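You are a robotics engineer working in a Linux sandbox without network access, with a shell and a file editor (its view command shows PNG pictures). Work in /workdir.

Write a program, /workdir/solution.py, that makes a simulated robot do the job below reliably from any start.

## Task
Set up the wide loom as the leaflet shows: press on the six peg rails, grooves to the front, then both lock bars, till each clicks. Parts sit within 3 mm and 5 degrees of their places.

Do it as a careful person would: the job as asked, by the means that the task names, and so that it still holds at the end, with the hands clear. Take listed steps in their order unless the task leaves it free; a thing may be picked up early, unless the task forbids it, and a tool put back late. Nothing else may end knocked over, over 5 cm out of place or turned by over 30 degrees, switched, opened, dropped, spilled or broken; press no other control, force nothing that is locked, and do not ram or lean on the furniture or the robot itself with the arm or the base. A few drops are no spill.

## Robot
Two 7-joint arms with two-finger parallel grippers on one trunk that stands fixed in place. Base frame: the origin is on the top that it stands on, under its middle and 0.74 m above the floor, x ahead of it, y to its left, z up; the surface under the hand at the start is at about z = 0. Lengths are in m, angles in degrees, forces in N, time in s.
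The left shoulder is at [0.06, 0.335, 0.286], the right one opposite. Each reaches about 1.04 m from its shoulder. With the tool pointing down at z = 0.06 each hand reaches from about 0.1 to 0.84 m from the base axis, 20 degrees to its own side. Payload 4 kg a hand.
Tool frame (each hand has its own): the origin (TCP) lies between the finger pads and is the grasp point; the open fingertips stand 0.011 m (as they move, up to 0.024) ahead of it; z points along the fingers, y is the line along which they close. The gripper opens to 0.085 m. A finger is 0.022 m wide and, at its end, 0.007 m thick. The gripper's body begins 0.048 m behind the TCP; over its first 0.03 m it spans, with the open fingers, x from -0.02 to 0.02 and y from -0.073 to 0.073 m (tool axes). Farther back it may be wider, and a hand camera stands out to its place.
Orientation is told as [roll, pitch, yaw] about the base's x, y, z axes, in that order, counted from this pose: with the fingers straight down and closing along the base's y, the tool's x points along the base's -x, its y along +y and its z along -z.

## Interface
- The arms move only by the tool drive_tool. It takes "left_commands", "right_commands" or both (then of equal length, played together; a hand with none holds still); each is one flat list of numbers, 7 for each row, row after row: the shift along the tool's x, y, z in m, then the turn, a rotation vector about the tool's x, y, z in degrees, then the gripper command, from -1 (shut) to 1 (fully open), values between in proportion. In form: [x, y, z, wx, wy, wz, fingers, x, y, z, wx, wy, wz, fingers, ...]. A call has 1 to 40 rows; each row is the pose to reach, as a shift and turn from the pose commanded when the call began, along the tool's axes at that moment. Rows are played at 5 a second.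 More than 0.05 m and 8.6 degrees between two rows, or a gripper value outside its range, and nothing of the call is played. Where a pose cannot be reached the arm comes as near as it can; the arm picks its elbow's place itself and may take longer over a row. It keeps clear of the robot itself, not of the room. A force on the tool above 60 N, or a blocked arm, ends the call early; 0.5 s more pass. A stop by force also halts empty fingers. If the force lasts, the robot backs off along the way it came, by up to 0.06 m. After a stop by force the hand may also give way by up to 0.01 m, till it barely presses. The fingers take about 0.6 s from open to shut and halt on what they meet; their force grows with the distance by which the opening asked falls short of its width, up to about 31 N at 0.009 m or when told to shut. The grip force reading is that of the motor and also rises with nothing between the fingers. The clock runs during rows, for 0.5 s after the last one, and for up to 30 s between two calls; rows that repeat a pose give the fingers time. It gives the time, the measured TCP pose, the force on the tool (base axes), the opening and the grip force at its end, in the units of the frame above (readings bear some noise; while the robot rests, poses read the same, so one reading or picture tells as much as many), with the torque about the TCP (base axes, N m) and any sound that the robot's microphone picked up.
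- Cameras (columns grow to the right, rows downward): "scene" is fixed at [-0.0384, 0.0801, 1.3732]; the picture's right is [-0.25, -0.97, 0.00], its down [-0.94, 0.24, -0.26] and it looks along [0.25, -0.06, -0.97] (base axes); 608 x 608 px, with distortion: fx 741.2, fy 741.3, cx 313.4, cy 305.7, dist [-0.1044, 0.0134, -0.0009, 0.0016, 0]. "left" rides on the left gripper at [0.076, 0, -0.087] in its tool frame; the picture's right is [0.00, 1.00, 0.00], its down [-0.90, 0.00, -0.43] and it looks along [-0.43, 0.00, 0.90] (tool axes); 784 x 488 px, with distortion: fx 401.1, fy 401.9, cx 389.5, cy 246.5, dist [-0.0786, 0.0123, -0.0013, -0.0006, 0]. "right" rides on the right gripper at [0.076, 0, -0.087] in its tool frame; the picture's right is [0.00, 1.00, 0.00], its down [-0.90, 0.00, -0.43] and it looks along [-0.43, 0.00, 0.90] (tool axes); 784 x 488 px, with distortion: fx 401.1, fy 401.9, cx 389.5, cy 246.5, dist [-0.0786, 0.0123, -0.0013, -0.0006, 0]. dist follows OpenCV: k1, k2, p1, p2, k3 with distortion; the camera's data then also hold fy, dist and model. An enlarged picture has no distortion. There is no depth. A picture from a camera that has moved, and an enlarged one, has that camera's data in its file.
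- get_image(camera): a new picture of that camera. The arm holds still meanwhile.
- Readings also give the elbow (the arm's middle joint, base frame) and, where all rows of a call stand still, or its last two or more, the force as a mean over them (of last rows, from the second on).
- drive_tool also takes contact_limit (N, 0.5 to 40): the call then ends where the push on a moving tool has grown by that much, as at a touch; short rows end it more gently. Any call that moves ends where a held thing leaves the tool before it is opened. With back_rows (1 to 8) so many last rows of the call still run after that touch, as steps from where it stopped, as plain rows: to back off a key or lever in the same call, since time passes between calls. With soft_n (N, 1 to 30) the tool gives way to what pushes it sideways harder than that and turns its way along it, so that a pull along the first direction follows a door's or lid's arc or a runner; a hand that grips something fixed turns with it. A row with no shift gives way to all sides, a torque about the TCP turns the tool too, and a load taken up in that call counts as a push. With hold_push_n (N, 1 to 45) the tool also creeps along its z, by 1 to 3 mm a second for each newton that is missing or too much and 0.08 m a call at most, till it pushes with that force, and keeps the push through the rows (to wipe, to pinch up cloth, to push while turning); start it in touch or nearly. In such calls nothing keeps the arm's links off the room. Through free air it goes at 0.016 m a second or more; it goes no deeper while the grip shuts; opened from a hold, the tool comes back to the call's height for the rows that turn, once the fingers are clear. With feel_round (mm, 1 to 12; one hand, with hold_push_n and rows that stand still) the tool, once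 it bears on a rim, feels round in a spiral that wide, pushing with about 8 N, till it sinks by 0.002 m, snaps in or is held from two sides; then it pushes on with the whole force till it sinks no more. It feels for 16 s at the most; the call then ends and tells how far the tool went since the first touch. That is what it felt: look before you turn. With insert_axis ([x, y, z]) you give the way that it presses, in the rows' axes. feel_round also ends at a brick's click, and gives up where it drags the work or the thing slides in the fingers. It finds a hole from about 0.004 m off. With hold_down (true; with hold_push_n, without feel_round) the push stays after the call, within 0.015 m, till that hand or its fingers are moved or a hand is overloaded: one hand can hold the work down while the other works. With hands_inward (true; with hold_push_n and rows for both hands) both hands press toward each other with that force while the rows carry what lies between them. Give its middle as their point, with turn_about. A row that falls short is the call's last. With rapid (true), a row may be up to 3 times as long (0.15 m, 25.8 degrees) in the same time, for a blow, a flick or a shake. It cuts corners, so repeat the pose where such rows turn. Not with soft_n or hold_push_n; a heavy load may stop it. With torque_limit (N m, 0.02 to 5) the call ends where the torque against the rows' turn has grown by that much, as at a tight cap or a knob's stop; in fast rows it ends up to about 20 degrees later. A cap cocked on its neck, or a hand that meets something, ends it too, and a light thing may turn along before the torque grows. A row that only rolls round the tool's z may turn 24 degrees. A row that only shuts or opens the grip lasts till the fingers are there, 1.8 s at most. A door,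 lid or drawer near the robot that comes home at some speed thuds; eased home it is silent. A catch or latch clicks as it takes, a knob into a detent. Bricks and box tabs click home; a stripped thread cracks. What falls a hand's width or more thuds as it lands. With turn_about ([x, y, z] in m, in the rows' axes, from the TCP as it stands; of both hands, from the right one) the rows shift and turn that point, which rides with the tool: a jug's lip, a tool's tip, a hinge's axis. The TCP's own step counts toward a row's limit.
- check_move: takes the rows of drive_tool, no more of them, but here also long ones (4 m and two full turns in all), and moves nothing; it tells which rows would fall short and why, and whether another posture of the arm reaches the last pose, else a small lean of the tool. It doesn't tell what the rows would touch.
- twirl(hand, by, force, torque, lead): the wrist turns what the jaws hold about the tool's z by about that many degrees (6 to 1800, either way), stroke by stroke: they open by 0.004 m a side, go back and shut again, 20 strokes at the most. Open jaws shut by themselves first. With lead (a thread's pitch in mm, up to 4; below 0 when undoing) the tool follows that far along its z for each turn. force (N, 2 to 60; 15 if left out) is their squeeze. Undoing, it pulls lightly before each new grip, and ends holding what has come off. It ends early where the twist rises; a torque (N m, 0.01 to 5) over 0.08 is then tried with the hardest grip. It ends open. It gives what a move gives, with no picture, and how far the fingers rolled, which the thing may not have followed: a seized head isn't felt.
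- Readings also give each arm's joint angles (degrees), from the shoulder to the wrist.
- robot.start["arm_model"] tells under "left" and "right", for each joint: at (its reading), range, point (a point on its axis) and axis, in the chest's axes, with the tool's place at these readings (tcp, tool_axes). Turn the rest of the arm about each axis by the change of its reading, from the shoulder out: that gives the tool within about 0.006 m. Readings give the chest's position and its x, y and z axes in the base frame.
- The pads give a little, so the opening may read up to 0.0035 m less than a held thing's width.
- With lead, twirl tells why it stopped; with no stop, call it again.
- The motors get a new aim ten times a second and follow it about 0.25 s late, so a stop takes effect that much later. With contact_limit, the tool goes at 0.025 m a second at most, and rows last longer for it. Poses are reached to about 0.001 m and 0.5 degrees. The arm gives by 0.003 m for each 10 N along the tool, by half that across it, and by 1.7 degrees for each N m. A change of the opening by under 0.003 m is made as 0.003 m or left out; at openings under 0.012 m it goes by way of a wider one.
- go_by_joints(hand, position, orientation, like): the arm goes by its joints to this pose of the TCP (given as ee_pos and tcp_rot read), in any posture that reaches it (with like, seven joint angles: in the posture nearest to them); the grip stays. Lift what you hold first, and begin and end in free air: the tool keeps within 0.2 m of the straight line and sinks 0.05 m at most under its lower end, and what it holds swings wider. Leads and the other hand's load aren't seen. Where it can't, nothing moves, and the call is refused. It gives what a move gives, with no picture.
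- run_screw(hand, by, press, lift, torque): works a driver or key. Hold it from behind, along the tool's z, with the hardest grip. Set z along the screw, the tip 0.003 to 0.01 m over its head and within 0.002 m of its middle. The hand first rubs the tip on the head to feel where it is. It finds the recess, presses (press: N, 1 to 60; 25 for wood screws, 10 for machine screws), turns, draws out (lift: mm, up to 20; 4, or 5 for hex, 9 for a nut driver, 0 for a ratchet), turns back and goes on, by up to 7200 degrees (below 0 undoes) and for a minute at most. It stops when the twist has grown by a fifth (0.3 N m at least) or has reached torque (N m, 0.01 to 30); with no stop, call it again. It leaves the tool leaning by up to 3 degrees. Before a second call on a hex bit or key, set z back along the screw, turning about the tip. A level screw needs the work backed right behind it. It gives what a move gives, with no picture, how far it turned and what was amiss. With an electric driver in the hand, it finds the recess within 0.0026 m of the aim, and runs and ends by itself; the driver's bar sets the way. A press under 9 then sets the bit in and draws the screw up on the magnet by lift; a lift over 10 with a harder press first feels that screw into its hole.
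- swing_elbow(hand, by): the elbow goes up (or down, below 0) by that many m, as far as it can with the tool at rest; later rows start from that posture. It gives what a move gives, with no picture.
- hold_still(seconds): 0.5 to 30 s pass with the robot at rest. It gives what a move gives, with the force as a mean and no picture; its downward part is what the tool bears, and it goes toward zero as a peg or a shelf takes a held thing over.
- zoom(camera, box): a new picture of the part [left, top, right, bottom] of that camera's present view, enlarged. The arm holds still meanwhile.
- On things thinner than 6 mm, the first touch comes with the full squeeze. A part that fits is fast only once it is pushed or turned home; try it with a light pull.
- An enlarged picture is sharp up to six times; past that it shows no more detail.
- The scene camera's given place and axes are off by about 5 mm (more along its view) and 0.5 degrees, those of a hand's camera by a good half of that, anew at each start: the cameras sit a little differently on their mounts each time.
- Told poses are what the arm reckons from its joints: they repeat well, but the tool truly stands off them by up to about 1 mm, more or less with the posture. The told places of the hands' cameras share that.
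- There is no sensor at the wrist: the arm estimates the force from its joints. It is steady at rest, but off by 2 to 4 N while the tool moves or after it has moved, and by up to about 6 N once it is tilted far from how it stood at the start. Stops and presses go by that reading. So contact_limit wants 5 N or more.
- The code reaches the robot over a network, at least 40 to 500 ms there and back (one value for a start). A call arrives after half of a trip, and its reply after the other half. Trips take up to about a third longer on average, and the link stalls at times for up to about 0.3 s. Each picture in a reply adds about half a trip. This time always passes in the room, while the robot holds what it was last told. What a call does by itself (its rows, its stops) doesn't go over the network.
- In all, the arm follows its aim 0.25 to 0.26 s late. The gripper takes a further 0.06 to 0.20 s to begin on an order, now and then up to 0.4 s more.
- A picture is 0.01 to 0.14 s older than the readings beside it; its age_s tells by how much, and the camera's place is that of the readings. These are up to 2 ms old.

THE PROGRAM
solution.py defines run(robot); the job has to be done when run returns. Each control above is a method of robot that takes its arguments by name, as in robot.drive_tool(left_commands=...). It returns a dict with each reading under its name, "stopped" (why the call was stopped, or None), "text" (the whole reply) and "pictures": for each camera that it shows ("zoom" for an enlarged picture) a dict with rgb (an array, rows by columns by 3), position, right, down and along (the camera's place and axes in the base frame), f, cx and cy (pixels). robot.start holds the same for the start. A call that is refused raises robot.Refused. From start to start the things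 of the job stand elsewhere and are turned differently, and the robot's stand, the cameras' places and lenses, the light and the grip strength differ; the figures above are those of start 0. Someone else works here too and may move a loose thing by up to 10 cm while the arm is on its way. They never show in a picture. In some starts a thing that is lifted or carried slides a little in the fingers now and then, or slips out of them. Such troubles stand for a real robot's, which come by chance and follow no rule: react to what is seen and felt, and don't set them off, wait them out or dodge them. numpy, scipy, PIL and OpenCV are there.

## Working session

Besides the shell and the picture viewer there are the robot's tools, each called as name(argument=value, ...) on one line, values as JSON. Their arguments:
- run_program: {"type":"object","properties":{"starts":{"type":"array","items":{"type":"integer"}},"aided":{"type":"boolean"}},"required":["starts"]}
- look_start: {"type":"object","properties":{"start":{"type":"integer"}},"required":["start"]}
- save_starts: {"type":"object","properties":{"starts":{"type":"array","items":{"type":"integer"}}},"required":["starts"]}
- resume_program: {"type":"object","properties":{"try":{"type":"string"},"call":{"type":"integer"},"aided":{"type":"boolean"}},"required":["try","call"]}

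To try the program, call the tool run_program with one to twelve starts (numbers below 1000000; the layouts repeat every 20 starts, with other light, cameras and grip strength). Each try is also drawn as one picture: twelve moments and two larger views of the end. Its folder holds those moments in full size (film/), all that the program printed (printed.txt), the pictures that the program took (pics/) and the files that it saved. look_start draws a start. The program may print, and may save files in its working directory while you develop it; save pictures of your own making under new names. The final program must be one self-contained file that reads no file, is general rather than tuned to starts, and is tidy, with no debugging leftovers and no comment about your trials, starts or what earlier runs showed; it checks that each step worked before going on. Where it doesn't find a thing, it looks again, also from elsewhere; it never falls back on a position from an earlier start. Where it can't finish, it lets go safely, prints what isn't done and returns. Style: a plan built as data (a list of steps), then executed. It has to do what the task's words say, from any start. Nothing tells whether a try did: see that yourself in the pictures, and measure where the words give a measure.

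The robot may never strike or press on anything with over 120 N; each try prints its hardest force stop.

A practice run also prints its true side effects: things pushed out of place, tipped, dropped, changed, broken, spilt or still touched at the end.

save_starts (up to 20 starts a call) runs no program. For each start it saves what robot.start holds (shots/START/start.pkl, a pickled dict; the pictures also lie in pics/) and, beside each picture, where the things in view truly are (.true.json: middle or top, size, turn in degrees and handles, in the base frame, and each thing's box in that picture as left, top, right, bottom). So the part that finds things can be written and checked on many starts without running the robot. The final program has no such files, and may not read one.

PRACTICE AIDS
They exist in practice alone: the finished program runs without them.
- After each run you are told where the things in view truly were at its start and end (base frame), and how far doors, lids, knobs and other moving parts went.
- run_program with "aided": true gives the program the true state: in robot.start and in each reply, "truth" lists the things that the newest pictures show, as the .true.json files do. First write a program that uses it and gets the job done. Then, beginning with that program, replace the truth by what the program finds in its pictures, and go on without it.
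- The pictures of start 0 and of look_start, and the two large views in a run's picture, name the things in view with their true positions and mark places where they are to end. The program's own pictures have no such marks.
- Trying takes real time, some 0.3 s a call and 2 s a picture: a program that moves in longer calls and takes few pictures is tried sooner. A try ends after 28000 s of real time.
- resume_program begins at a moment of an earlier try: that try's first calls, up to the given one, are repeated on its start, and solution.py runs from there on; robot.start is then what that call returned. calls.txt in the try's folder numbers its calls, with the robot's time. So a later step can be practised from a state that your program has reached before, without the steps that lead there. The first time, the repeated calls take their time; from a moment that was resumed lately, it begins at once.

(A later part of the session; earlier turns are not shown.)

View /workdir/runs/037_start401/film.png

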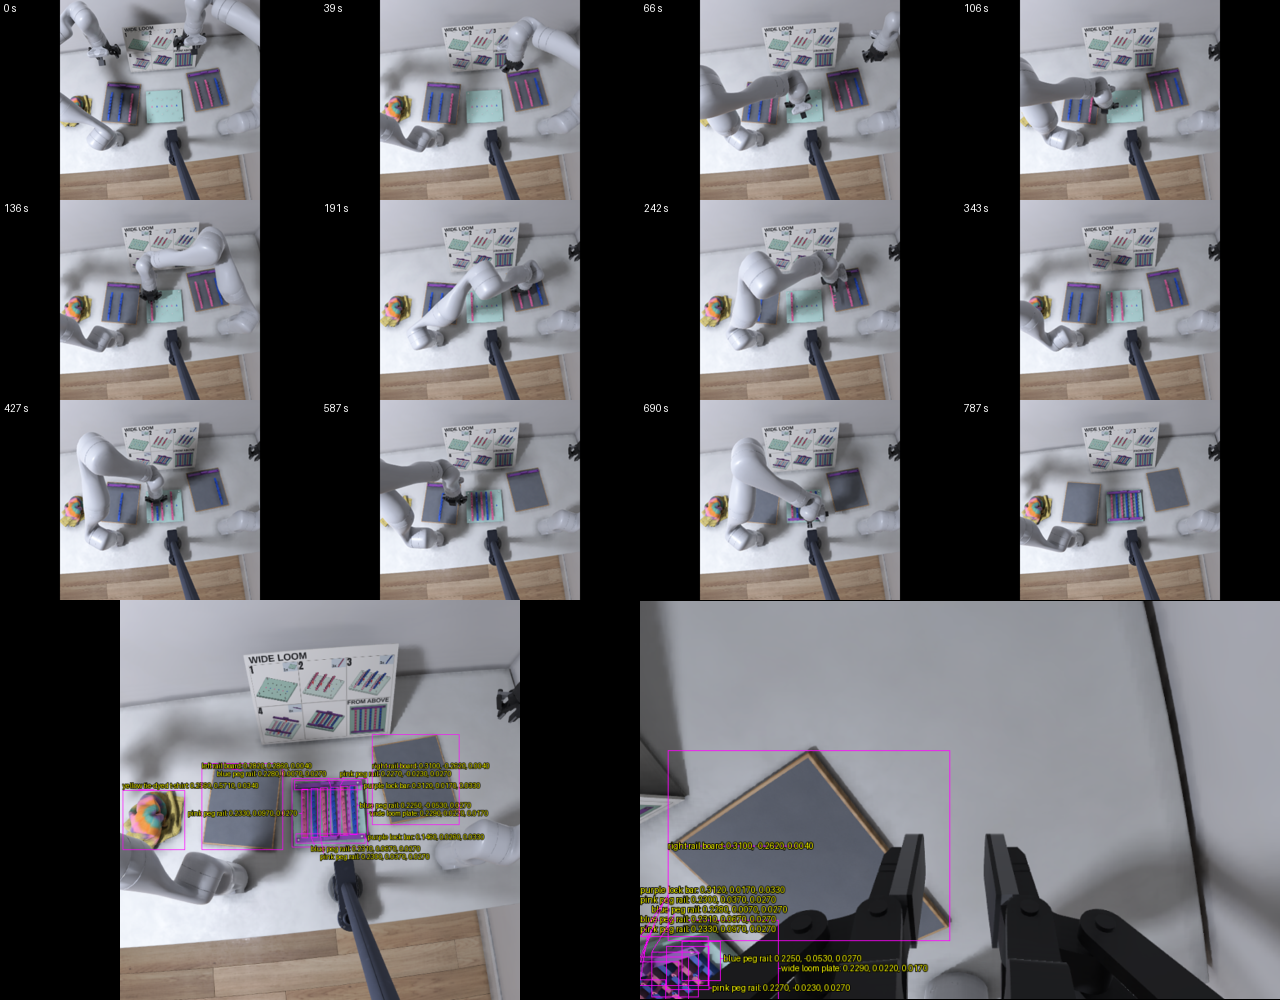

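View /workdir/runs/037_start406/film.png

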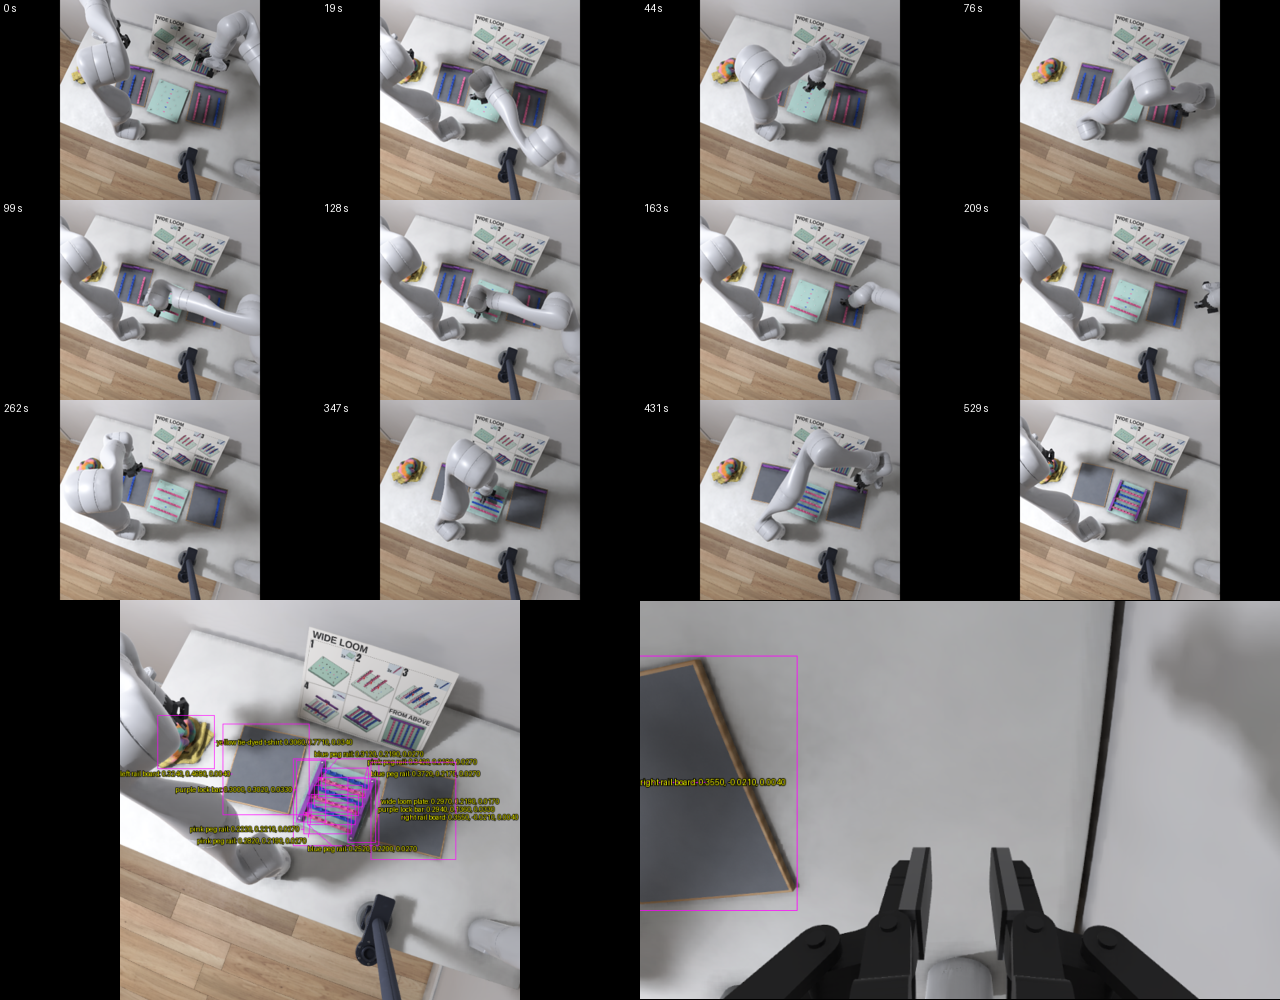

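run_program(starts=[410,411,412,413,414,415,416,417,418,419])

```text
start 410: the program ran to its end; ended at 595 s after 284 calls; force stops 0; side effects: none; picture: runs/038_start410/film.png
truly, at the start (base frame, m): wide loom plate middle [0.213, 0.077, 0.017], turned -85.0 degrees; pink peg rail middle [0.27, 0.27, 0.019], turned -83.0 degrees; blue peg rail middle [0.254, 0.399, 0.019], turned -83.0 degrees; pink peg rail middle [0.269, -0.22, 0.019], turned -91.0 degrees; blue peg rail middle [0.262, 0.335, 0.019], turned -83.0 degrees; pink peg rail middle [0.27, -0.155, 0.019], turned -91.0 degrees; blue peg rail middle [0.268, -0.285, 0.019], turned -91.0 degrees; purple lock bar middle [0.394, 0.351, 0.021], turned -83.0 degrees; purple lock bar middle [0.402, -0.222, 0.021], turned -91.0 degrees; wide loom leaflet middle [0.55, 0.01, 0.133], turned -91.0 degrees; right rail board middle [0.297, -0.221, 0.004], turned -91.0 degrees; left rail board middle [0.29, 0.338, 0.004], turned -83.0 degrees; yellow tie-dyed t-shirt middle [0.256, 0.621, 0.034], its own corners (two of the hem, then the upper outer ends) [[0.336, 0.629, 0.002], [0.264, 0.618, 0.001], [0.207, 0.719, 0.001], [0.311, 0.545, 0.001]], the middle of its top edge [0.168, 0.645, 0.008], 20% lying open
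truly, at the end (base frame, m): wide loom plate middle [0.215, 0.078, 0.017], turned -85.0 degrees; pink peg rail middle [0.214, 0.093, 0.027], turned -85.0 degrees; blue peg rail middle [0.211, 0.122, 0.027], turned -85.0 degrees; pink peg rail middle [0.219, 0.033, 0.027], turned -85.0 degrees; blue peg rail middle [0.217, 0.063, 0.027], turned -85.0 degrees; pink peg rail middle [0.209, 0.152, 0.027], turned -85.0 degrees; blue peg rail middle [0.222, 0.003, 0.027], turned -85.0 degrees; purple lock bar middle [0.298, 0.085, 0.033], turned -85.0 degrees; purple lock bar middle [0.133, 0.07, 0.033], turned -85.0 degrees; yellow tie-dyed t-shirt middle [0.256, 0.621, 0.034], its own corners (two of the hem, then the upper outer ends) [[0.336, 0.629, 0.002], [0.264, 0.618, 0.001], [0.207, 0.719, 0.001], [0.311, 0.545, 0.001]], the middle of its top edge [0.168, 0.645, 0.008], 20% lying open; right rail board middle [0.297, -0.221, 0.004], turned -91.0 degrees; left rail board middle [0.29, 0.338, 0.004], turned -83.0 degrees
pink rail in lane 1: clicked home
pink rail in lane 3: clicked home
pink rail in lane 5: clicked home
blue rail in lane 2: clicked home
blue rail in lane 4: clicked home
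blue rail in lane 6: clicked home
front lock bar: clicked home
back lock bar: clicked home
pink rail in lane 1: in place (0.3 mm, 0.3 degrees off)
blue rail in lane 2: in place (0.2 mm, 0.1 degrees off)
pink rail in lane 3: in place (0.5 mm, 0.5 degrees off)
blue rail in lane 4: in place (0.2 mm, 0.4 degrees off)
pink rail in lane 5: in place (0.4 mm, 0.3 degrees off)
blue rail in lane 6: in place (0.1 mm, 0.1 degrees off)
front lock bar: in place (0.1 mm, 0.6 degrees off)
back lock bar: in place (0.1 mm, 0.6 degrees off)
The loom is set up.

start 411: the program ran to its end; ended at 551 s after 269 calls; force stops 0; side effects: none; picture: runs/038_start411/film.png
truly, at the start (base frame, m): wide loom plate middle [0.241, 0.13, 0.017], turned -93.0 degrees; pink peg rail middle [0.264, 0.33, 0.019], turned -88.0 degrees; blue peg rail middle [0.259, 0.46, 0.019], turned -88.0 degrees; pink peg rail middle [0.276, -0.131, 0.019], turned -83.0 degrees; blue peg rail middle [0.262, 0.395, 0.019], turned -88.0 degrees; pink peg rail middle [0.268, -0.066, 0.019], turned -83.0 degrees; blue peg rail middle [0.283, -0.196, 0.019], turned -83.0 degrees; purple lock bar middle [0.395, 0.399, 0.021], turned -88.0 degrees; purple lock bar middle [0.408, -0.116, 0.021], turned -83.0 degrees; wide loom leaflet middle [0.568, 0.054, 0.133], turned -91.0 degrees; right rail board middle [0.303, -0.128, 0.004], turned -83.0 degrees; yellow tie-dyed t-shirt middle [0.256, 0.671, 0.034], its own corners (two of the hem, then the upper outer ends) [[0.335, 0.679, 0.002], [0.264, 0.668, 0.001], [0.207, 0.769, 0.001], [0.31, 0.595, 0.001]], the middle of its top edge [0.168, 0.695, 0.008], 20% lying open; left rail board middle [0.29, 0.396, 0.004], turned -88.0 degrees
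truly, at the end (base frame, m): wide loom plate middle [0.242, 0.13, 0.017], turned -93.0 degrees; pink peg rail middle [0.243, 0.145, 0.027], turned -93.0 degrees; blue peg rail middle [0.245, 0.175, 0.027], turned -93.0 degrees; pink peg rail middle [0.24, 0.085, 0.027], turned -93.0 degrees; blue peg rail middle [0.242, 0.115, 0.027], turned -93.0 degrees; pink peg rail middle [0.247, 0.205, 0.027], turned -93.0 degrees; blue peg rail middle [0.238, 0.055, 0.027], turned -93.0 degrees; purple lock bar middle [0.325, 0.126, 0.033], turned 87.0 degrees; purple lock bar middle [0.16, 0.135, 0.033], turned -93.0 degrees; yellow tie-dyed t-shirt middle [0.256, 0.671, 0.034], its own corners (two of the hem, then the upper outer ends) [[0.335, 0.679, 0.002], [0.264, 0.668, 0.001], [0.207, 0.769, 0.001], [0.31, 0.595, 0.001]], the middle of its top edge [0.168, 0.695, 0.008], 20% lying open; right rail board middle [0.303, -0.128, 0.004], turned -83.0 degrees; left rail board middle [0.29, 0.396, 0.004], turned -88.0 degrees
pink rail in lane 1: clicked home
pink rail in lane 3: clicked home
pink rail in lane 5: clicked home
blue rail in lane 2: clicked home
blue rail in lane 4: clicked home
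blue rail in lane 6: clicked home
front lock bar: clicked home
back lock bar: clicked home
pink rail in lane 1: in place (0.4 mm, 0.5 degrees off)
blue rail in lane 2: in place (0.3 mm, 0.2 degrees off)
pink rail in lane 3: in place (0.3 mm, 0.6 degrees off)
blue rail in lane 4: in place (0.3 mm, 0.3 degrees off)
pink rail in lane 5: in place (0.1 mm, 0.2 degrees off)
blue rail in lane 6: in place (0.1 mm, 0.3 degrees off)
front lock bar: in place (0.3 mm, 0.4 degrees off)
back lock bar: in place (0.4 mm, 0.7 degrees off)
The loom is set up.

start 412: the program ran to its end; ended at 672 s after 345 calls; force stops 0; side effects: none; picture: runs/038_start412/film.png
truly, at the start (base frame, m): wide loom plate middle [0.305, 0.073, 0.017], turned -84.0 degrees; pink peg rail middle [0.337, 0.3, 0.014], turned 91.0 degrees; blue peg rail middle [0.3, 0.408, 0.019], turned -84.0 degrees; pink peg rail middle [0.339, -0.221, 0.019], turned -87.0 degrees; blue peg rail middle [0.307, 0.343, 0.019], turned -84.0 degrees; pink peg rail middle [0.335, -0.156, 0.019], turned -87.0 degrees; blue peg rail middle [0.341, -0.256, 0.014], turned -85.0 degrees; purple lock bar middle [0.439, 0.356, 0.021], turned -84.0 degrees; purple lock bar middle [0.472, -0.213, 0.021], turned -87.0 degrees; right rail board middle [0.367, -0.219, 0.004], turned -87.0 degrees; left rail board middle [0.335, 0.346, 0.004], turned -84.0 degrees; wide loom leaflet middle [0.62, 0.075, 0.133], turned -90.0 degrees; yellow tie-dyed t-shirt middle [0.306, 0.621, 0.034], its own corners (two of the hem, then the upper outer ends) [[0.386, 0.629, 0.002], [0.314, 0.618, 0.001], [0.257, 0.719, 0.001], [0.361, 0.545, 0.001]], the middle of its top edge [0.218, 0.645, 0.008], 20% lying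 open
truly, at the end (base frame, m): wide loom plate middle [0.305, 0.073, 0.017], turned -84.0 degrees; pink peg rail middle [0.297, 0.147, 0.027], turned -84.0 degrees; blue peg rail middle [0.3, 0.117, 0.027], turned -84.0 degrees; pink peg rail middle [0.31, 0.028, 0.027], turned -84.0 degrees; blue peg rail middle [0.307, 0.058, 0.027], turned -84.0 degrees; pink peg rail middle [0.304, 0.088, 0.027], turned -84.0 degrees; blue peg rail middle [0.314, -0.002, 0.027], turned -84.0 degrees; purple lock bar middle [0.388, 0.082, 0.033], turned -84.0 degrees; purple lock bar middle [0.223, 0.063, 0.033], turned -84.0 degrees; yellow tie-dyed t-shirt middle [0.306, 0.621, 0.034], its own corners (two of the hem, then the upper outer ends) [[0.386, 0.629, 0.002], [0.314, 0.618, 0.001], [0.257, 0.719, 0.001], [0.361, 0.545, 0.001]], the middle of its top edge [0.218, 0.645, 0.008], 20% lying open; right rail board middle [0.367, -0.219, 0.004], turned -87.0 degrees; left rail board middle [0.335, 0.346, 0.004], turned -84.0 degrees
standing up a pink part
pink rail in lane 1: clicked home
pink rail in lane 3: clicked home
pink rail in lane 5: clicked home
blue rail in lane 2: clicked home
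blue rail in lane 4: clicked home
standing up a blue part
blue rail in lane 6: clicked home
front lock bar: clicked home
back lock bar: clicked home
pink rail in lane 1: in place (0.4 mm, 0.3 degrees off)
blue rail in lane 2: in place (0.4 mm, 0.4 degrees off)
pink rail in lane 3: in place (0.3 mm, 0.2 degrees off)
blue rail in lane 4: in place (0.2 mm, 0.2 degrees off)
pink rail in lane 5: in place (0.2 mm, 0.1 degrees off)
blue rail in lane 6: in place (0.1 mm, 0.2 degrees off)
front lock bar: in place (0.1 mm, 0.8 degrees off)
back lock bar: in place (0.3 mm, 0.7 degrees off)
The loom is set up.

start 413: the program ran to its end; ended at 962 s after 460 calls; force stops 0; side effects: none; picture: runs/038_start413/film.png
truly, at the start (base frame, m): wide loom plate middle [0.311, 0.023, 0.017], turned 2.0 degrees; pink peg rail middle [0.275, 0.201, 0.019], turned -89.0 degrees; blue peg rail middle [0.272, 0.331, 0.019], turned -89.0 degrees; pink peg rail middle [0.283, -0.243, 0.019], turned -82.0 degrees; blue peg rail middle [0.274, 0.266, 0.019], turned -89.0 degrees; pink peg rail middle [0.269, -0.163, 0.014], turned -93.0 degrees; blue peg rail middle [0.292, -0.307, 0.019], turned -82.0 degrees; purple lock bar middle [0.407, 0.269, 0.021], turned -89.0 degrees; purple lock bar middle [0.414, -0.224, 0.021], turned -82.0 degrees; wide loom leaflet middle [0.57, 0.025, 0.133], turned -90.0 degrees; right rail board middle [0.31, -0.239, 0.004], turned -82.0 degrees; left rail board middle [0.302, 0.267, 0.004], turned -89.0 degrees
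truly, at the end (base frame, m): wide loom plate middle [0.311, 0.022, 0.017], turned 2.0 degrees; pink peg rail middle [0.356, 0.024, 0.027], turned 2.0 degrees; blue peg rail middle [0.326, 0.023, 0.027], turned 2.0 degrees; pink peg rail middle [0.296, 0.022, 0.027], turned 2.0 degrees; blue peg rail middle [0.386, 0.025, 0.027], turned 2.0 degrees; pink peg rail middle [0.236, 0.019, 0.027], turned 2.0 degrees; blue peg rail middle [0.266, 0.02, 0.027], turned 2.0 degrees; purple lock bar middle [0.307, 0.105, 0.033], turned 2.0 degrees; purple lock bar middle [0.314, -0.061, 0.033], turned -178.0 degrees; yellow tie-dyed t-shirt middle [0.256, 0.571, 0.034], its own corners (two of the hem, then the upper outer ends) [[0.335, 0.579, 0.002], [0.264, 0.568, 0.001], [0.207, 0.669, 0.001], [0.31, 0.495, 0.001]], the middle of its top edge [0.168, 0.595, 0.008], 20% lying open; right rail board middle [0.31, -0.239, 0.004], turned -82.0 degrees
standing up a pink part
press on the pink rail in lane 1: the pink part slipped out of the fingers
standing up a pink part
press on the pink rail in lane 1: the pink rail in lane 1 did not click
pink rail in lane 1: clicked home
press on the pink rail in lane 3: the pink part slipped out of the fingers
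pink rail in lane 3: clicked home
pink rail in lane 5: clicked home
blue rail in lane 2: clicked home
blue rail in lane 4: clicked home
blue rail in lane 6: clicked home
front lock bar: clicked home
back lock bar: clicked home
pink rail in lane 1: in place (0.3 mm, 0.2 degrees off)
blue rail in lane 2: in place (0.3 mm, 0.1 degrees off)
pink rail in lane 3: in place (0.1 mm, 0.2 degrees off)
blue rail in lane 4: in place (0.2 mm, 0.2 degrees off)
pink rail in lane 5: in place (0.2 mm, 0.1 degrees off)
blue rail in lane 6: in place (0.1 mm, 0.2 degrees off)
front lock bar: in place (0.2 mm, 0.1 degrees off)
back lock bar: in place (0.2 mm, 0.8 degrees off)
The loom is set up.

start 414: the program ran to its end; ended at 704 s after 309 calls; force stops 0; side effects: none; picture: runs/038_start414/film.png
truly, at the start (base frame, m): wide loom plate middle [0.246, 0.019, 0.017], turned -82.0 degrees; pink peg rail middle [0.24, 0.215, 0.019], turned -90.0 degrees; blue peg rail middle [0.239, 0.345, 0.019], turned -90.0 degrees; pink peg rail middle [0.272, -0.249, 0.019], turned -88.0 degrees; blue peg rail middle [0.24, 0.28, 0.019], turned -90.0 degrees; pink peg rail middle [0.27, -0.184, 0.019], turned -88.0 degrees; blue peg rail middle [0.274, -0.314, 0.019], turned -88.0 degrees; purple lock bar middle [0.373, 0.28, 0.021], turned -90.0 degrees; purple lock bar middle [0.405, -0.245, 0.021], turned -88.0 degrees; wide loom leaflet middle [0.556, 0.043, 0.133], turned -92.0 degrees; left rail board middle [0.268, 0.28, 0.004], turned -90.0 degrees; right rail board middle [0.3, -0.249, 0.004], turned -88.0 degrees
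truly, at the end (base frame, m): wide loom plate middle [0.246, 0.019, 0.017], turned -82.0 degrees; pink peg rail middle [0.236, 0.094, 0.027], turned -82.0 degrees; blue peg rail middle [0.24, 0.064, 0.027], turned -82.0 degrees; pink peg rail middle [0.253, -0.025, 0.027], turned -82.0 degrees; blue peg rail middle [0.248, 0.005, 0.027], turned -82.0 degrees; pink peg rail middle [0.244, 0.034, 0.027], turned -82.0 degrees; blue peg rail middle [0.257, -0.055, 0.027], turned -82.0 degrees; purple lock bar middle [0.329, 0.031, 0.033], turned -82.0 degrees; purple lock bar middle [0.164, 0.008, 0.033], turned -82.0 degrees; yellow tie-dyed t-shirt middle [0.256, 0.571, 0.034], its own corners (two of the hem, then the upper outer ends) [[0.336, 0.579, 0.002], [0.264, 0.568, 0.001], [0.207, 0.669, 0.001], [0.311, 0.495, 0.001]], the middle of its top edge [0.168, 0.595, 0.008], 20% lying open; right rail board middle [0.3, -0.249, 0.004], turned -88.0 degrees
pink rail in lane 1: clicked home
pink rail in lane 3: clicked home
press on the pink rail in lane 5: the fingers did not close on the pink part as planned
press on the pink rail in lane 5: a pink part is no longer to be seen where it was
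pink rail in lane 5: clicked home
blue rail in lane 2: clicked home
blue rail in lane 4: clicked home
blue rail in lane 6: clicked home
front lock bar: clicked home
back lock bar: clicked home
pink rail in lane 1: in place (0.3 mm, 0.2 degrees off)
blue rail in lane 2: in place (0.5 mm, 0.2 degrees off)
pink rail in lane 3: in place (0.3 mm, 0.2 degrees off)
blue rail in lane 4: in place (0.2 mm, 0.2 degrees off)
pink rail in lane 5: in place (0.3 mm, 0.3 degrees off)
blue rail in lane 6: in place (0.2 mm, 0.1 degrees off)
front lock bar: in place (0.1 mm, 0.5 degrees off)
back lock bar: in place (0.1 mm, 0.6 degrees off)
The loom is set up.

start 415: the program ran to its end; ended at 669 s after 331 calls; force stops 0; side effects: none; picture: runs/038_start415/film.png
truly, at the start (base frame, m): wide loom plate middle [0.371, 0.173, 0.017], turned 97.0 degrees; pink peg rail middle [0.33, 0.364, 0.019], turned -87.0 degrees; blue peg rail middle [0.323, 0.494, 0.019], turned -87.0 degrees; pink peg rail middle [0.317, -0.08, 0.019], turned -90.0 degrees; blue peg rail middle [0.326, 0.429, 0.019], turned -87.0 degrees; pink peg rail middle [0.317, -0.015, 0.019], turned -90.0 degrees; blue peg rail middle [0.317, -0.145, 0.019], turned -90.0 degrees; purple lock bar middle [0.459, 0.436, 0.021], turned -87.0 degrees; purple lock bar middle [0.45, -0.08, 0.021], turned -90.0 degrees; yellow tie-dyed t-shirt middle [0.306, 0.721, 0.034], its own corners (two of the hem, then the upper outer ends) [[0.386, 0.729, 0.002], [0.314, 0.718, 0.001], [0.257, 0.819, 0.001], [0.361, 0.645, 0.001]], the middle of its top edge [0.218, 0.745, 0.008], 20% lying open; left rail board middle [0.354, 0.43, 0.004], turned -87.0 degrees; right rail board middle [0.345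, -0.08, 0.004], turned -90.0 degrees; wide loom leaflet middle [0.616, 0.175, 0.133], turned -89.0 degrees
truly, at the end (base frame, m): wide loom plate middle [0.371, 0.173, 0.017], turned 97.0 degrees; pink peg rail middle [0.366, 0.218, 0.027], turned 97.0 degrees; blue peg rail middle [0.362, 0.248, 0.027], turned 96.0 degrees; pink peg rail middle [0.38, 0.099, 0.027], turned 97.0 degrees; blue peg rail middle [0.369, 0.188, 0.027], turned 97.0 degrees; pink peg rail middle [0.373, 0.158, 0.027], turned 97.0 degrees; blue peg rail middle [0.376, 0.129, 0.027], turned 97.0 degrees; purple lock bar middle [0.453, 0.183, 0.033], turned 97.0 degrees; purple lock bar middle [0.288, 0.164, 0.033], turned -83.0 degrees; yellow tie-dyed t-shirt middle [0.306, 0.721, 0.034], its own corners (two of the hem, then the upper outer ends) [[0.386, 0.729, 0.002], [0.314, 0.718, 0.001], [0.257, 0.819, 0.001], [0.361, 0.645, 0.001]], the middle of its top edge [0.218, 0.745, 0.008], 20% lying open; left rail board middle [0.354, 0.43, 0.004], turned -87.0 degrees; right rail board middle [0.345, -0.08, 0.004], turned -90.0 degrees
pink rail in lane 1: clicked home
pink rail in lane 3: clicked home
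pink rail in lane 5: clicked home
press on the blue rail in lane 2: the fingers did not close on the blue part as planned
press on the blue rail in lane 2: a blue part is no longer to be seen where it was
blue rail in lane 2: clicked home
blue rail in lane 4: clicked home
blue rail in lane 6: clicked home
front lock bar: clicked home
back lock bar: clicked home
pink rail in lane 1: in place (0.3 mm, 0.3 degrees off)
blue rail in lane 2: in place (0.3 mm, 0.6 degrees off)
pink rail in lane 3: in place (0.3 mm, 0.2 degrees off)
blue rail in lane 4: in place (0.3 mm, 0.3 degrees off)
pink rail in lane 5: in place (0.6 mm, 0.1 degrees off)
blue rail in lane 6: in place (0.4 mm, 0.2 degrees off)
front lock bar: in place (0.2 mm, 0.1 degrees off)
back lock bar: in place (0.4 mm, 0.4 degrees off)
The loom is set up.

start 416: the program ran to its end; ended at 675 s after 349 calls; force stops 0; side effects: none; picture: runs/038_start416/film.png
truly, at the start (base frame, m): wide loom plate middle [0.326, 0.162, 0.017], turned -179.0 degrees; pink peg rail middle [0.291, 0.369, 0.019], turned -93.0 degrees; blue peg rail middle [0.299, 0.499, 0.019], turned -93.0 degrees; pink peg rail middle [0.331, -0.128, 0.019], turned -81.0 degrees; blue peg rail middle [0.295, 0.434, 0.019], turned -93.0 degrees; pink peg rail middle [0.322, -0.064, 0.019], turned -81.0 degrees; blue peg rail middle [0.341, -0.192, 0.019], turned -81.0 degrees; purple lock bar middle [0.428, 0.427, 0.021], turned -93.0 degrees; purple lock bar middle [0.463, -0.108, 0.021], turned -81.0 degrees; left rail board middle [0.323, 0.433, 0.004], turned -93.0 degrees; wide loom leaflet middle [0.596, 0.237, 0.133], turned -93.0 degrees; right rail board middle [0.359, -0.124, 0.004], turned -81.0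 degrees; yellow tie-dyed t-shirt middle [0.306, 0.721, 0.034], its own corners (two of the hem, then the upper outer ends) [[0.386, 0.729, 0.002], [0.314, 0.718, 0.001], [0.257, 0.819, 0.001], [0.361, 0.645, 0.001]], the middle of its top edge [0.218, 0.745, 0.008], 20% lying open
truly, at the end (base frame, m): wide loom plate middle [0.326, 0.162, 0.017], turned -179.0 degrees; pink peg rail middle [0.341, 0.162, 0.027], turned -179.0 degrees; blue peg rail middle [0.371, 0.163, 0.027], turned -179.0 degrees; pink peg rail middle [0.401, 0.164, 0.027], turned -179.0 degrees; blue peg rail middle [0.311, 0.162, 0.027], turned -179.0 degrees; pink peg rail middle [0.281, 0.161, 0.027], turned -179.0 degrees; blue peg rail middle [0.251, 0.16, 0.027], turned -179.0 degrees; purple lock bar middle [0.324, 0.245, 0.033], turned -179.0 degrees; purple lock bar middle [0.328, 0.079, 0.033], turned -179.0 degrees; yellow tie-dyed t-shirt middle [0.306, 0.721, 0.034], its own corners (two of the hem, then the upper outer ends) [[0.386, 0.729, 0.002], [0.314, 0.718, 0.001], [0.257, 0.819, 0.001], [0.361, 0.645, 0.001]], the middle of its top edge [0.218, 0.745, 0.008], 20% lying open; right rail board middle [0.359, -0.124, 0.004], turned -81.0 degrees; left rail board middle [0.323, 0.433, 0.004], turned -93.0 degrees
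pink rail in lane 1: clicked home
pink rail in lane 3: clicked home
pink rail in lane 5: clicked home
press on the blue rail in lane 2: the blue part slipped out of the fingers
standing up a blue part
blue rail in lane 2: clicked home
blue rail in lane 4: clicked home
press on the blue rail in lane 6: the blue part slipped out of the fingers
blue rail in lane 6: clicked home
front lock bar: clicked home
press on the back lock bar: the purple part slipped out of the fingers
back lock bar: clicked home
pink rail in lane 1: in place (0.2 mm, 0.2 degrees off)
blue rail in lane 2: in place (0.1 mm, 0.1 degrees off)
pink rail in lane 3: in place (0.2 mm, 0.2 degrees off)
blue rail in lane 4: in place (0.2 mm, 0.2 degrees off)
pink rail in lane 5: in place (0.1 mm, 0.1 degrees off)
blue rail in lane 6: in place (0.2 mm, 0.1 degrees off)
front lock bar: in place (0.5 mm, 0.2 degrees off)
back lock bar: in place (0.1 mm, 0.0 degrees off)
The loom is set up.

start 417: the program ran to its end; ended at 523 s after 274 calls; force stops 0; side effects: none; picture: runs/038_start417/film.png
truly, at the start (base frame, m): wide loom plate middle [0.26, -0.024, 0.017], turned 167.0 degrees; pink peg rail middle [0.313, 0.174, 0.019], turned -89.0 degrees; blue peg rail middle [0.311, 0.304, 0.019], turned -89.0 degrees; pink peg rail middle [0.327, -0.285, 0.019], turned -92.0 degrees; blue peg rail middle [0.312, 0.239, 0.019], turned -89.0 degrees; pink peg rail middle [0.33, -0.22, 0.019], turned -92.0 degrees; blue peg rail middle [0.325, -0.35, 0.019], turned -92.0 degrees; purple lock bar middle [0.445, 0.241, 0.021], turned -89.0 degrees; purple lock bar middle [0.46, -0.29, 0.021], turned -92.0 degrees; right rail board middle [0.355, -0.286, 0.004], turned -92.0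 degrees; left rail board middle [0.34, 0.24, 0.004], turned -89.0 degrees; wide loom leaflet middle [0.605, -0.01, 0.133], turned -89.0 degrees
truly, at the end (base frame, m): wide loom plate middle [0.26, -0.025, 0.017], turned 167.0 degrees; pink peg rail middle [0.216, -0.015, 0.027], turned 167.0 degrees; blue peg rail middle [0.187, -0.009, 0.027], turned 167.0 degrees; pink peg rail middle [0.333, -0.041, 0.027], turned 167.0 degrees; blue peg rail middle [0.245, -0.022, 0.027], turned 167.0 degrees; pink peg rail middle [0.275, -0.028, 0.027], turned 167.0 degrees; blue peg rail middle [0.304, -0.035, 0.027], turned 168.0 degrees; purple lock bar middle [0.278, 0.056, 0.033], turned -13.0 degrees; purple lock bar middle [0.242, -0.106, 0.033], turned -13.0 degrees; yellow tie-dyed t-shirt middle [0.306, 0.521, 0.034], its own corners (two of the hem, then the upper outer ends) [[0.385, 0.529, 0.002], [0.314, 0.518, 0.001], [0.257, 0.619, 0.001], [0.36, 0.445, 0.001]], the middle of its top edge [0.218, 0.545, 0.008], 20% lying open; right rail board middle [0.355, -0.286, 0.004], turned -92.0 degrees
pink rail in lane 1: clicked home
pink rail in lane 3: clicked home
press on the pink rail in lane 5: a pink part is no longer to be seen where it was
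pink rail in lane 5: clicked home
blue rail in lane 2: clicked home
blue rail in lane 4: clicked home
blue rail in lane 6: clicked home
front lock bar: clicked home
back lock bar: clicked home
pink rail in lane 1: in place (0.2 mm, 0.4 degrees off)
blue rail in lane 2: in place (0.3 mm, 0.4 degrees off)
pink rail in lane 3: in place (0.1 mm, 0.2 degrees off)
blue rail in lane 4: in place (0.2 mm, 0.2 degrees off)
pink rail in lane 5: in place (0.2 mm, 0.4 degrees off)
blue rail in lane 6: in place (0.2 mm, 0.3 degrees off)
front lock bar: in place (0.2 mm, 0.6 degrees off)
back lock bar: in place (0.3 mm, 0.3 degrees off)
The loom is set up.

start 418: the program ran to its end; ended at 763 s after 357 calls; force stops 0; side effects: none; picture: runs/038_start418/film.png
truly, at the start (base frame, m): wide loom plate middle [0.31, 0.116, 0.017], turned -95.0 degrees; pink peg rail middle [0.296, 0.307, 0.019], turned -93.0 degrees; blue peg rail middle [0.304, 0.437, 0.019], turned -93.0 degrees; pink peg rail middle [0.347, -0.16, 0.019], turned -92.0 degrees; blue peg rail middle [0.3, 0.372, 0.019], turned -93.0 degrees; pink peg rail middle [0.349, -0.095, 0.019], turned -92.0 degrees; blue peg rail middle [0.346, -0.225, 0.019], turned -92.0 degrees; purple lock bar middle [0.433, 0.364, 0.021], turned -93.0 degrees; purple lock bar middle [0.48, -0.164, 0.021], turned -92.0 degrees; left rail board middle [0.328, 0.37, 0.004], turned -93.0 degrees; wide loom leaflet middle [0.62, 0.125, 0.133], turned -90.0 degrees; right rail board middle [0.375, -0.161, 0.004], turned -92.0 degrees; yellow tie-dyed t-shirt middle [0.306, 0.671, 0.034], its own corners (two of the hem, then the upper outer ends) [[0.385, 0.679, 0.002], [0.314, 0.668, 0.001], [0.257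, 0.769, 0.001], [0.36, 0.595, 0.001]], the middle of its top edge [0.218, 0.695, 0.008], 20% lying open
truly, at the end (base frame, m): wide loom plate middle [0.311, 0.116, 0.017], turned -95.0 degrees; pink peg rail middle [0.317, 0.191, 0.027], turned -95.0 degrees; blue peg rail middle [0.315, 0.161, 0.027], turned -95.0 degrees; pink peg rail middle [0.307, 0.071, 0.027], turned -95.0 degrees; blue peg rail middle [0.309, 0.101, 0.027], turned -95.0 degrees; pink peg rail middle [0.312, 0.131, 0.027], turned -95.0 degrees; blue peg rail middle [0.304, 0.042, 0.027], turned -95.0 degrees; purple lock bar middle [0.228, 0.124, 0.033], turned 85.0 degrees; purple lock bar middle [0.393, 0.109, 0.033], turned -95.0 degrees; yellow tie-dyed t-shirt middle [0.306, 0.671, 0.034], its own corners (two of the hem, then the upper outer ends) [[0.385, 0.679, 0.002], [0.314, 0.668, 0.001], [0.257, 0.769, 0.001], [0.36, 0.595, 0.001]], the middle of its top edge [0.218, 0.695, 0.008], 20% lying open; right rail board middle [0.375, -0.161, 0.004], turned -92.0 degrees; left rail board middle [0.328, 0.37, 0.004], turned -93.0 degrees
pink rail in lane 1: clicked home
pink rail in lane 3: clicked home
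pink rail in lane 5: clicked home
blue rail in lane 2: clicked home
press on the blue rail in lane 4: the blue part slipped out of the fingers
standing up a blue part
blue rail in lane 4: clicked home
blue rail in lane 6: clicked home
press on the front lock bar: the purple part slipped out of the fingers
standing up a purple part
front lock bar: clicked home
press on the back lock bar: the purple part slipped out of the fingers
back lock bar: clicked home
pink rail in lane 1: in place (0.1 mm, 0.3 degrees off)
blue rail in lane 2: in place (0.1 mm, 0.1 degrees off)
pink rail in lane 3: in place (0.1 mm, 0.2 degrees off)
blue rail in lane 4: in place (0.3 mm, 0.0 degrees off)
pink rail in lane 5: in place (0.2 mm, 0.3 degrees off)
blue rail in lane 6: in place (0.1 mm, 0.3 degrees off)
front lock bar: in place (0.4 mm, 0.2 degrees off)
back lock bar: in place (0.3 mm, 0.3 degrees off)
The loom is set up.

start 419: the program ran to its end; ended at 559 s after 288 calls; force stops 0; side effects: none; picture: runs/038_start419/film.png
truly, at the start (base frame, m): wide loom plate middle [0.313, 0.085, 0.017], turned -90.0 degrees; pink peg rail middle [0.312, 0.262, 0.019], turned -92.0 degrees; blue peg rail middle [0.316, 0.392, 0.019], turned -92.0 degrees; pink peg rail middle [0.33, -0.169, 0.019], turned -85.0 degrees; blue peg rail middle [0.314, 0.327, 0.019], turned -92.0 degrees; pink peg rail middle [0.312, -0.106, 0.014], turned -61.0 degrees; blue peg rail middle [0.336, -0.234, 0.019], turned -85.0 degrees; purple lock bar middle [0.447, 0.322, 0.021], turned -92.0 degrees; purple lock bar middle [0.463, -0.158, 0.021], turned -85.0 degrees; wide loom leaflet middle [0.617, 0.077, 0.133], turned -91.0 degrees; left rail board middle [0.342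, 0.326, 0.004], turned -92.0 degrees; right rail board middle [0.358, -0.167, 0.004], turned -85.0 degrees; yellow tie-dyed t-shirt middle [0.306, 0.621, 0.034], its own corners (two of the hem, then the upper outer ends) [[0.386, 0.629, 0.002], [0.314, 0.618, 0.001], [0.257, 0.719, 0.001], [0.361, 0.545, 0.001]], the middle of its top edge [0.218, 0.645, 0.008], 20% lying open
truly, at the end (base frame, m): wide loom plate middle [0.314, 0.085, 0.017], turned -90.0 degrees; pink peg rail middle [0.314, 0.16, 0.027], turned -90.0 degrees; blue peg rail middle [0.314, 0.13, 0.027], turned -90.0 degrees; pink peg rail middle [0.314, 0.04, 0.027], turned -90.0 degrees; blue peg rail middle [0.314, 0.07, 0.027], turned -90.0 degrees; pink peg rail middle [0.314, 0.1, 0.027], turned -90.0 degrees; blue peg rail middle [0.314, 0.01, 0.027], turned -90.0 degrees; purple lock bar middle [0.231, 0.084, 0.033], turned 90.0 degrees; purple lock bar middle [0.397, 0.085, 0.033], turned -90.0 degrees; yellow tie-dyed t-shirt middle [0.306, 0.621, 0.034], its own corners (two of the hem, then the upper outer ends) [[0.386, 0.629, 0.002], [0.314, 0.618, 0.001], [0.257, 0.719, 0.001], [0.361, 0.545, 0.001]], the middle of its top edge [0.218, 0.645, 0.008], 20% lying open; right rail board middle [0.358, -0.167, 0.004], turned -85.0 degrees; left rail board middle [0.342, 0.326, 0.004], turned -92.0 degrees
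pink rail in lane 1: clicked home
standing up a pink part
pink rail in lane 3: clicked home
pink rail in lane 5: clicked home
blue rail in lane 2: clicked home
blue rail in lane 4: clicked home
blue rail in lane 6: clicked home
front lock bar: clicked home
back lock bar: clicked home
pink rail in lane 1: in place (0.2 mm, 0.2 degrees off)
blue rail in lane 2: in place (0.1 mm, 0.3 degrees off)
pink rail in lane 3: in place (0.2 mm, 0.2 degrees off)
blue rail in lane 4: in place (0.4 mm, 0.5 degrees off)
pink rail in lane 5: in place (0.3 mm, 0.3 degrees off)
blue rail in lane 6: in place (0.1 mm, 0.2 degrees off)
front lock bar: in place (0.5 mm, 0.3 degrees off)
back lock bar: in place (0.3 mm, 0.3 degrees off)
The loom is set up.
```

```bash
cd /workdir && md5sum solution.py final_v2.py && ls runs/038_start413 && ls runs/038_start413/pics | wc -l && head -5 runs/038_start413/calls.txt | cut -c1-300; grep -n -i "click\|snap\|thud\|left the tool\|pop" runs/038_start413/calls.txt | cut -c1-260 | head -30; cat dev/pics.py
```

```text
f2aa328d0aeba871151edaf43ce08595  solution.py
f2aa328d0aeba871151edaf43ce08595  final_v2.py
calls.txt
film
film.png
pics
printed.txt
solution.py
182
1 0.2 s get_image
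2 4.2 s drive_tool
3 8.0 s drive_tool
4 9.7 s drive_tool
5 12.2 s go_by_joints
"""pics.py run name,name,... [cols] [scale]: contact sheet of pictures by number"""
import sys,glob,cv2,numpy as np
run=sys.argv[1]; cols=int(sys.argv[3]) if len(sys.argv)>3 else 3; sc=float(sys.argv[4]) if len(sys.argv)>4 else 0.6
ims=[]
for n in sys.argv[2].split(','):
    f=(glob.glob(f'runs/{run}/pics/{n}*.png')+glob.glob(f'runs/{run}/film/{n[1:]}*.png'))[0]
    im=cv2.imread(f); s=min(784*sc/im.shape[1],488*sc/im.shape[0]); im=cv2.resize(im,None,fx=s,fy=s,interpolation=cv2.INTER_AREA)
    o=np.zeros((int(488*sc)+1,int(784*sc)+1,3),np.uint8); o[:im.shape[0],:im.shape[1]]=im
    cv2.putText(o,f.split('/')[-1][:-4],(4,16),0,.5,(0,255,255)); ims.append(o)
while len(ims)%cols: ims.append(ims[0]*0)
cv2.imwrite('v/a.png',np.vstack([np.hstack(ims[k:k+cols]) for k in range(0,len(ims),cols)]))
```

View /workdir/runs/038_start413/film.png

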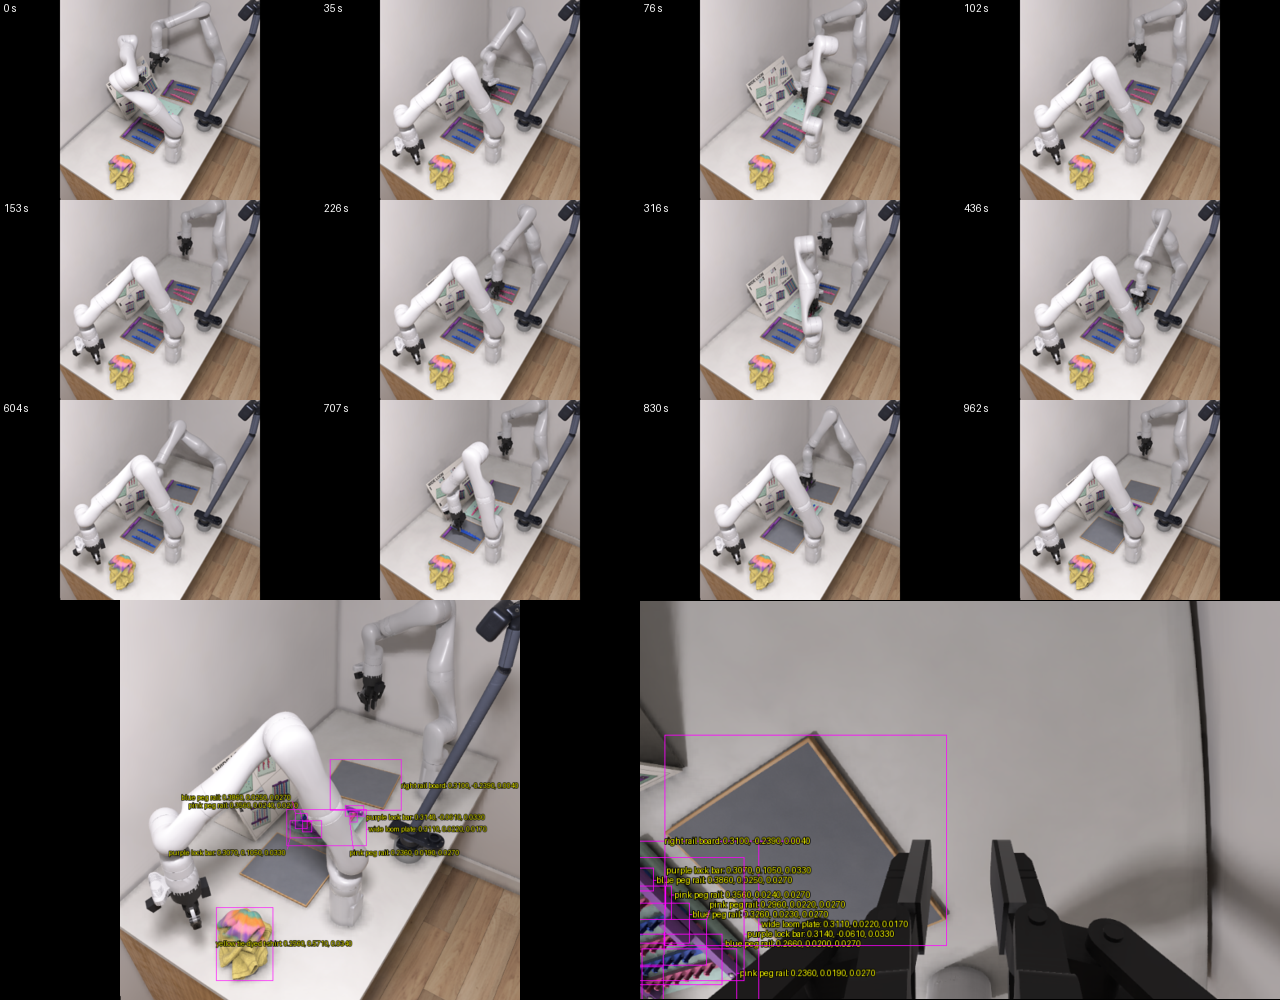

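```bash
cd /workdir && awk '$2>240 && $2<470' runs/038_start413/calls.txt | awk '{printf "%s:%s:%s ", $1,$2,substr($4,1,3)}'; echo; ls runs/038_start413/pics | grep png | tr '\n' ' '
```

```text
105:241.3:dri 106:243.1:dri 107:245.4:go_ 108:246.8:dri 109:247.0:get 110:248.6:dri 111:251.0:dri 112:252.6:dri 113:254.9:dri 114:258.3:dri 115:258.6:get 116:263.0:dri 117:263.3:get 118:265.4:dri 119:265.7:get 120:267.9:dri 121:268.1:get 122:270.8:dri 123:272.0:dri 124:272.2:get 125:276.7:dri 126:276.9:get 127:279.6:dri 128:282.5:dri 129:285.5:dri 130:288.4:dri 131:291.4:dri 132:292.8:dri 133:294.1:dri 134:295.4:dri 135:297.0:dri 136:298.6:dri 137:298.8:get 138:300.3:dri 139:300.5:get 140:301.9:dri 141:302.2:get 142:304.8:dri 143:307.8:dri 144:310.8:dri 145:313.7:dri 146:315.1:dri 147:316.4:dri 148:318.0:dri 149:320.0:dri 150:321.8:dri 151:322.9:dri 152:323.2:get 153:325.1:dri 154:327.5:dri 155:330.4:dri 156:333.4:dri 157:334.8:dri 158:336.1:dri 159:337.5:dri 160:338.9:dri 161:340.3:dri 162:341.8:dri 163:343.2:dri 164:344.8:dri 165:345.0:get 166:347.9:dri 167:348.1:get 168:351.3:dri 169:351.6:get 170:354.4:dri 171:354.6:get 172:356.2:dri 173:358.6:dri 174:360.3:dri 175:362.5:dri 176:363.6:dri 177:363.9:get 178:368.3:dri 179:368.5:get 180:371.2:dri 181:374.1:dri 182:377.1:dri 183:380.1:dri 184:383.1:dri 185:386.1:dri 186:387.6:dri 187:389.2:dri 188:390.9:dri 189:392.1:dri 190:393.5:dri 191:397.3:dri 192:400.6:dri 193:402.9:go_ 194:404.1:dri 195:407.4:dri 196:407.7:get 197:410.7:dri 198:410.9:get 199:413.8:dri 200:414.0:get 201:415.6:dri 202:418.0:dri 203:419.7:dri 204:422.1:dri 205:425.5:dri 206:425.7:get 207:428.5:dri 208:429.7:dri 209:431.3:dri 210:431.5:get 211:436.4:dri 212:436.7:get 213:439.6:dri 214:439.9:get 215:442.8:dri 216:444.1:dri 217:446.4:go_ 218:447.8:dri 219:448.1:get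 220:449.6:dri 221:452.0:dri 222:453.8:dri 223:455.9:dri 224:457.1:dri 225:457.4:get 226:461.8:dri 227:462.1:get 228:464.8:dri 229:467.7:dri 
000_left.png 000_right.png 000_scene.png 001_scene.png 010_right.png 014_right.png 017_right.png 019_right.png 022_right.png 026_right.png 028_right.png 034_left.png 039_left.png 042_left.png 044_left.png 047_left.png 049_left.png 052_left.png 057_scene.png 059_left.png 063_right.png 066_right.png 076_left.png 083_left.png 092_right.png 094_right.png 104_left.png 117_left.png 126_right.png 128_right.png 136_left.png 143_left.png 145_left.png 147_left.png 149_left.png 153_left.png 155_left.png 167_left.png 169_left.png 172_left.png 184_left.png 198_left.png 200_left.png 203_left.png 205_left.png 211_left.png 213_left.png 232_right.png 234_right.png 237_right.png 243_right.png 247_right.png 250_right.png 252_right.png 257_right.png 263_right.png 266_right.png 280_right.png 282_right.png 299_right.png 316_left.png 318_left.png 325_right.png 331_right.png 333_right.png 349_right.png 351_right.png 353_right.png 360_right.png 362_right.png 380_left.png 385_left.png 387_left.png 394_left.png 396_left.png 408_left.png 411_left.png 417_right.png 423_right.png 425_right.png 440_right.png 442_right.png 447_right.png 454_right.png 456_right.png 473_left.png 478_right.png 487_left.png 493_left.png 496_left.png 508_left.png 
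```

```bash
cd /workdir && python3 dev/pics.py 038_start413 143,153,155,167,172,184,198,203,213 3 0.6
```

```text
(no output)
```

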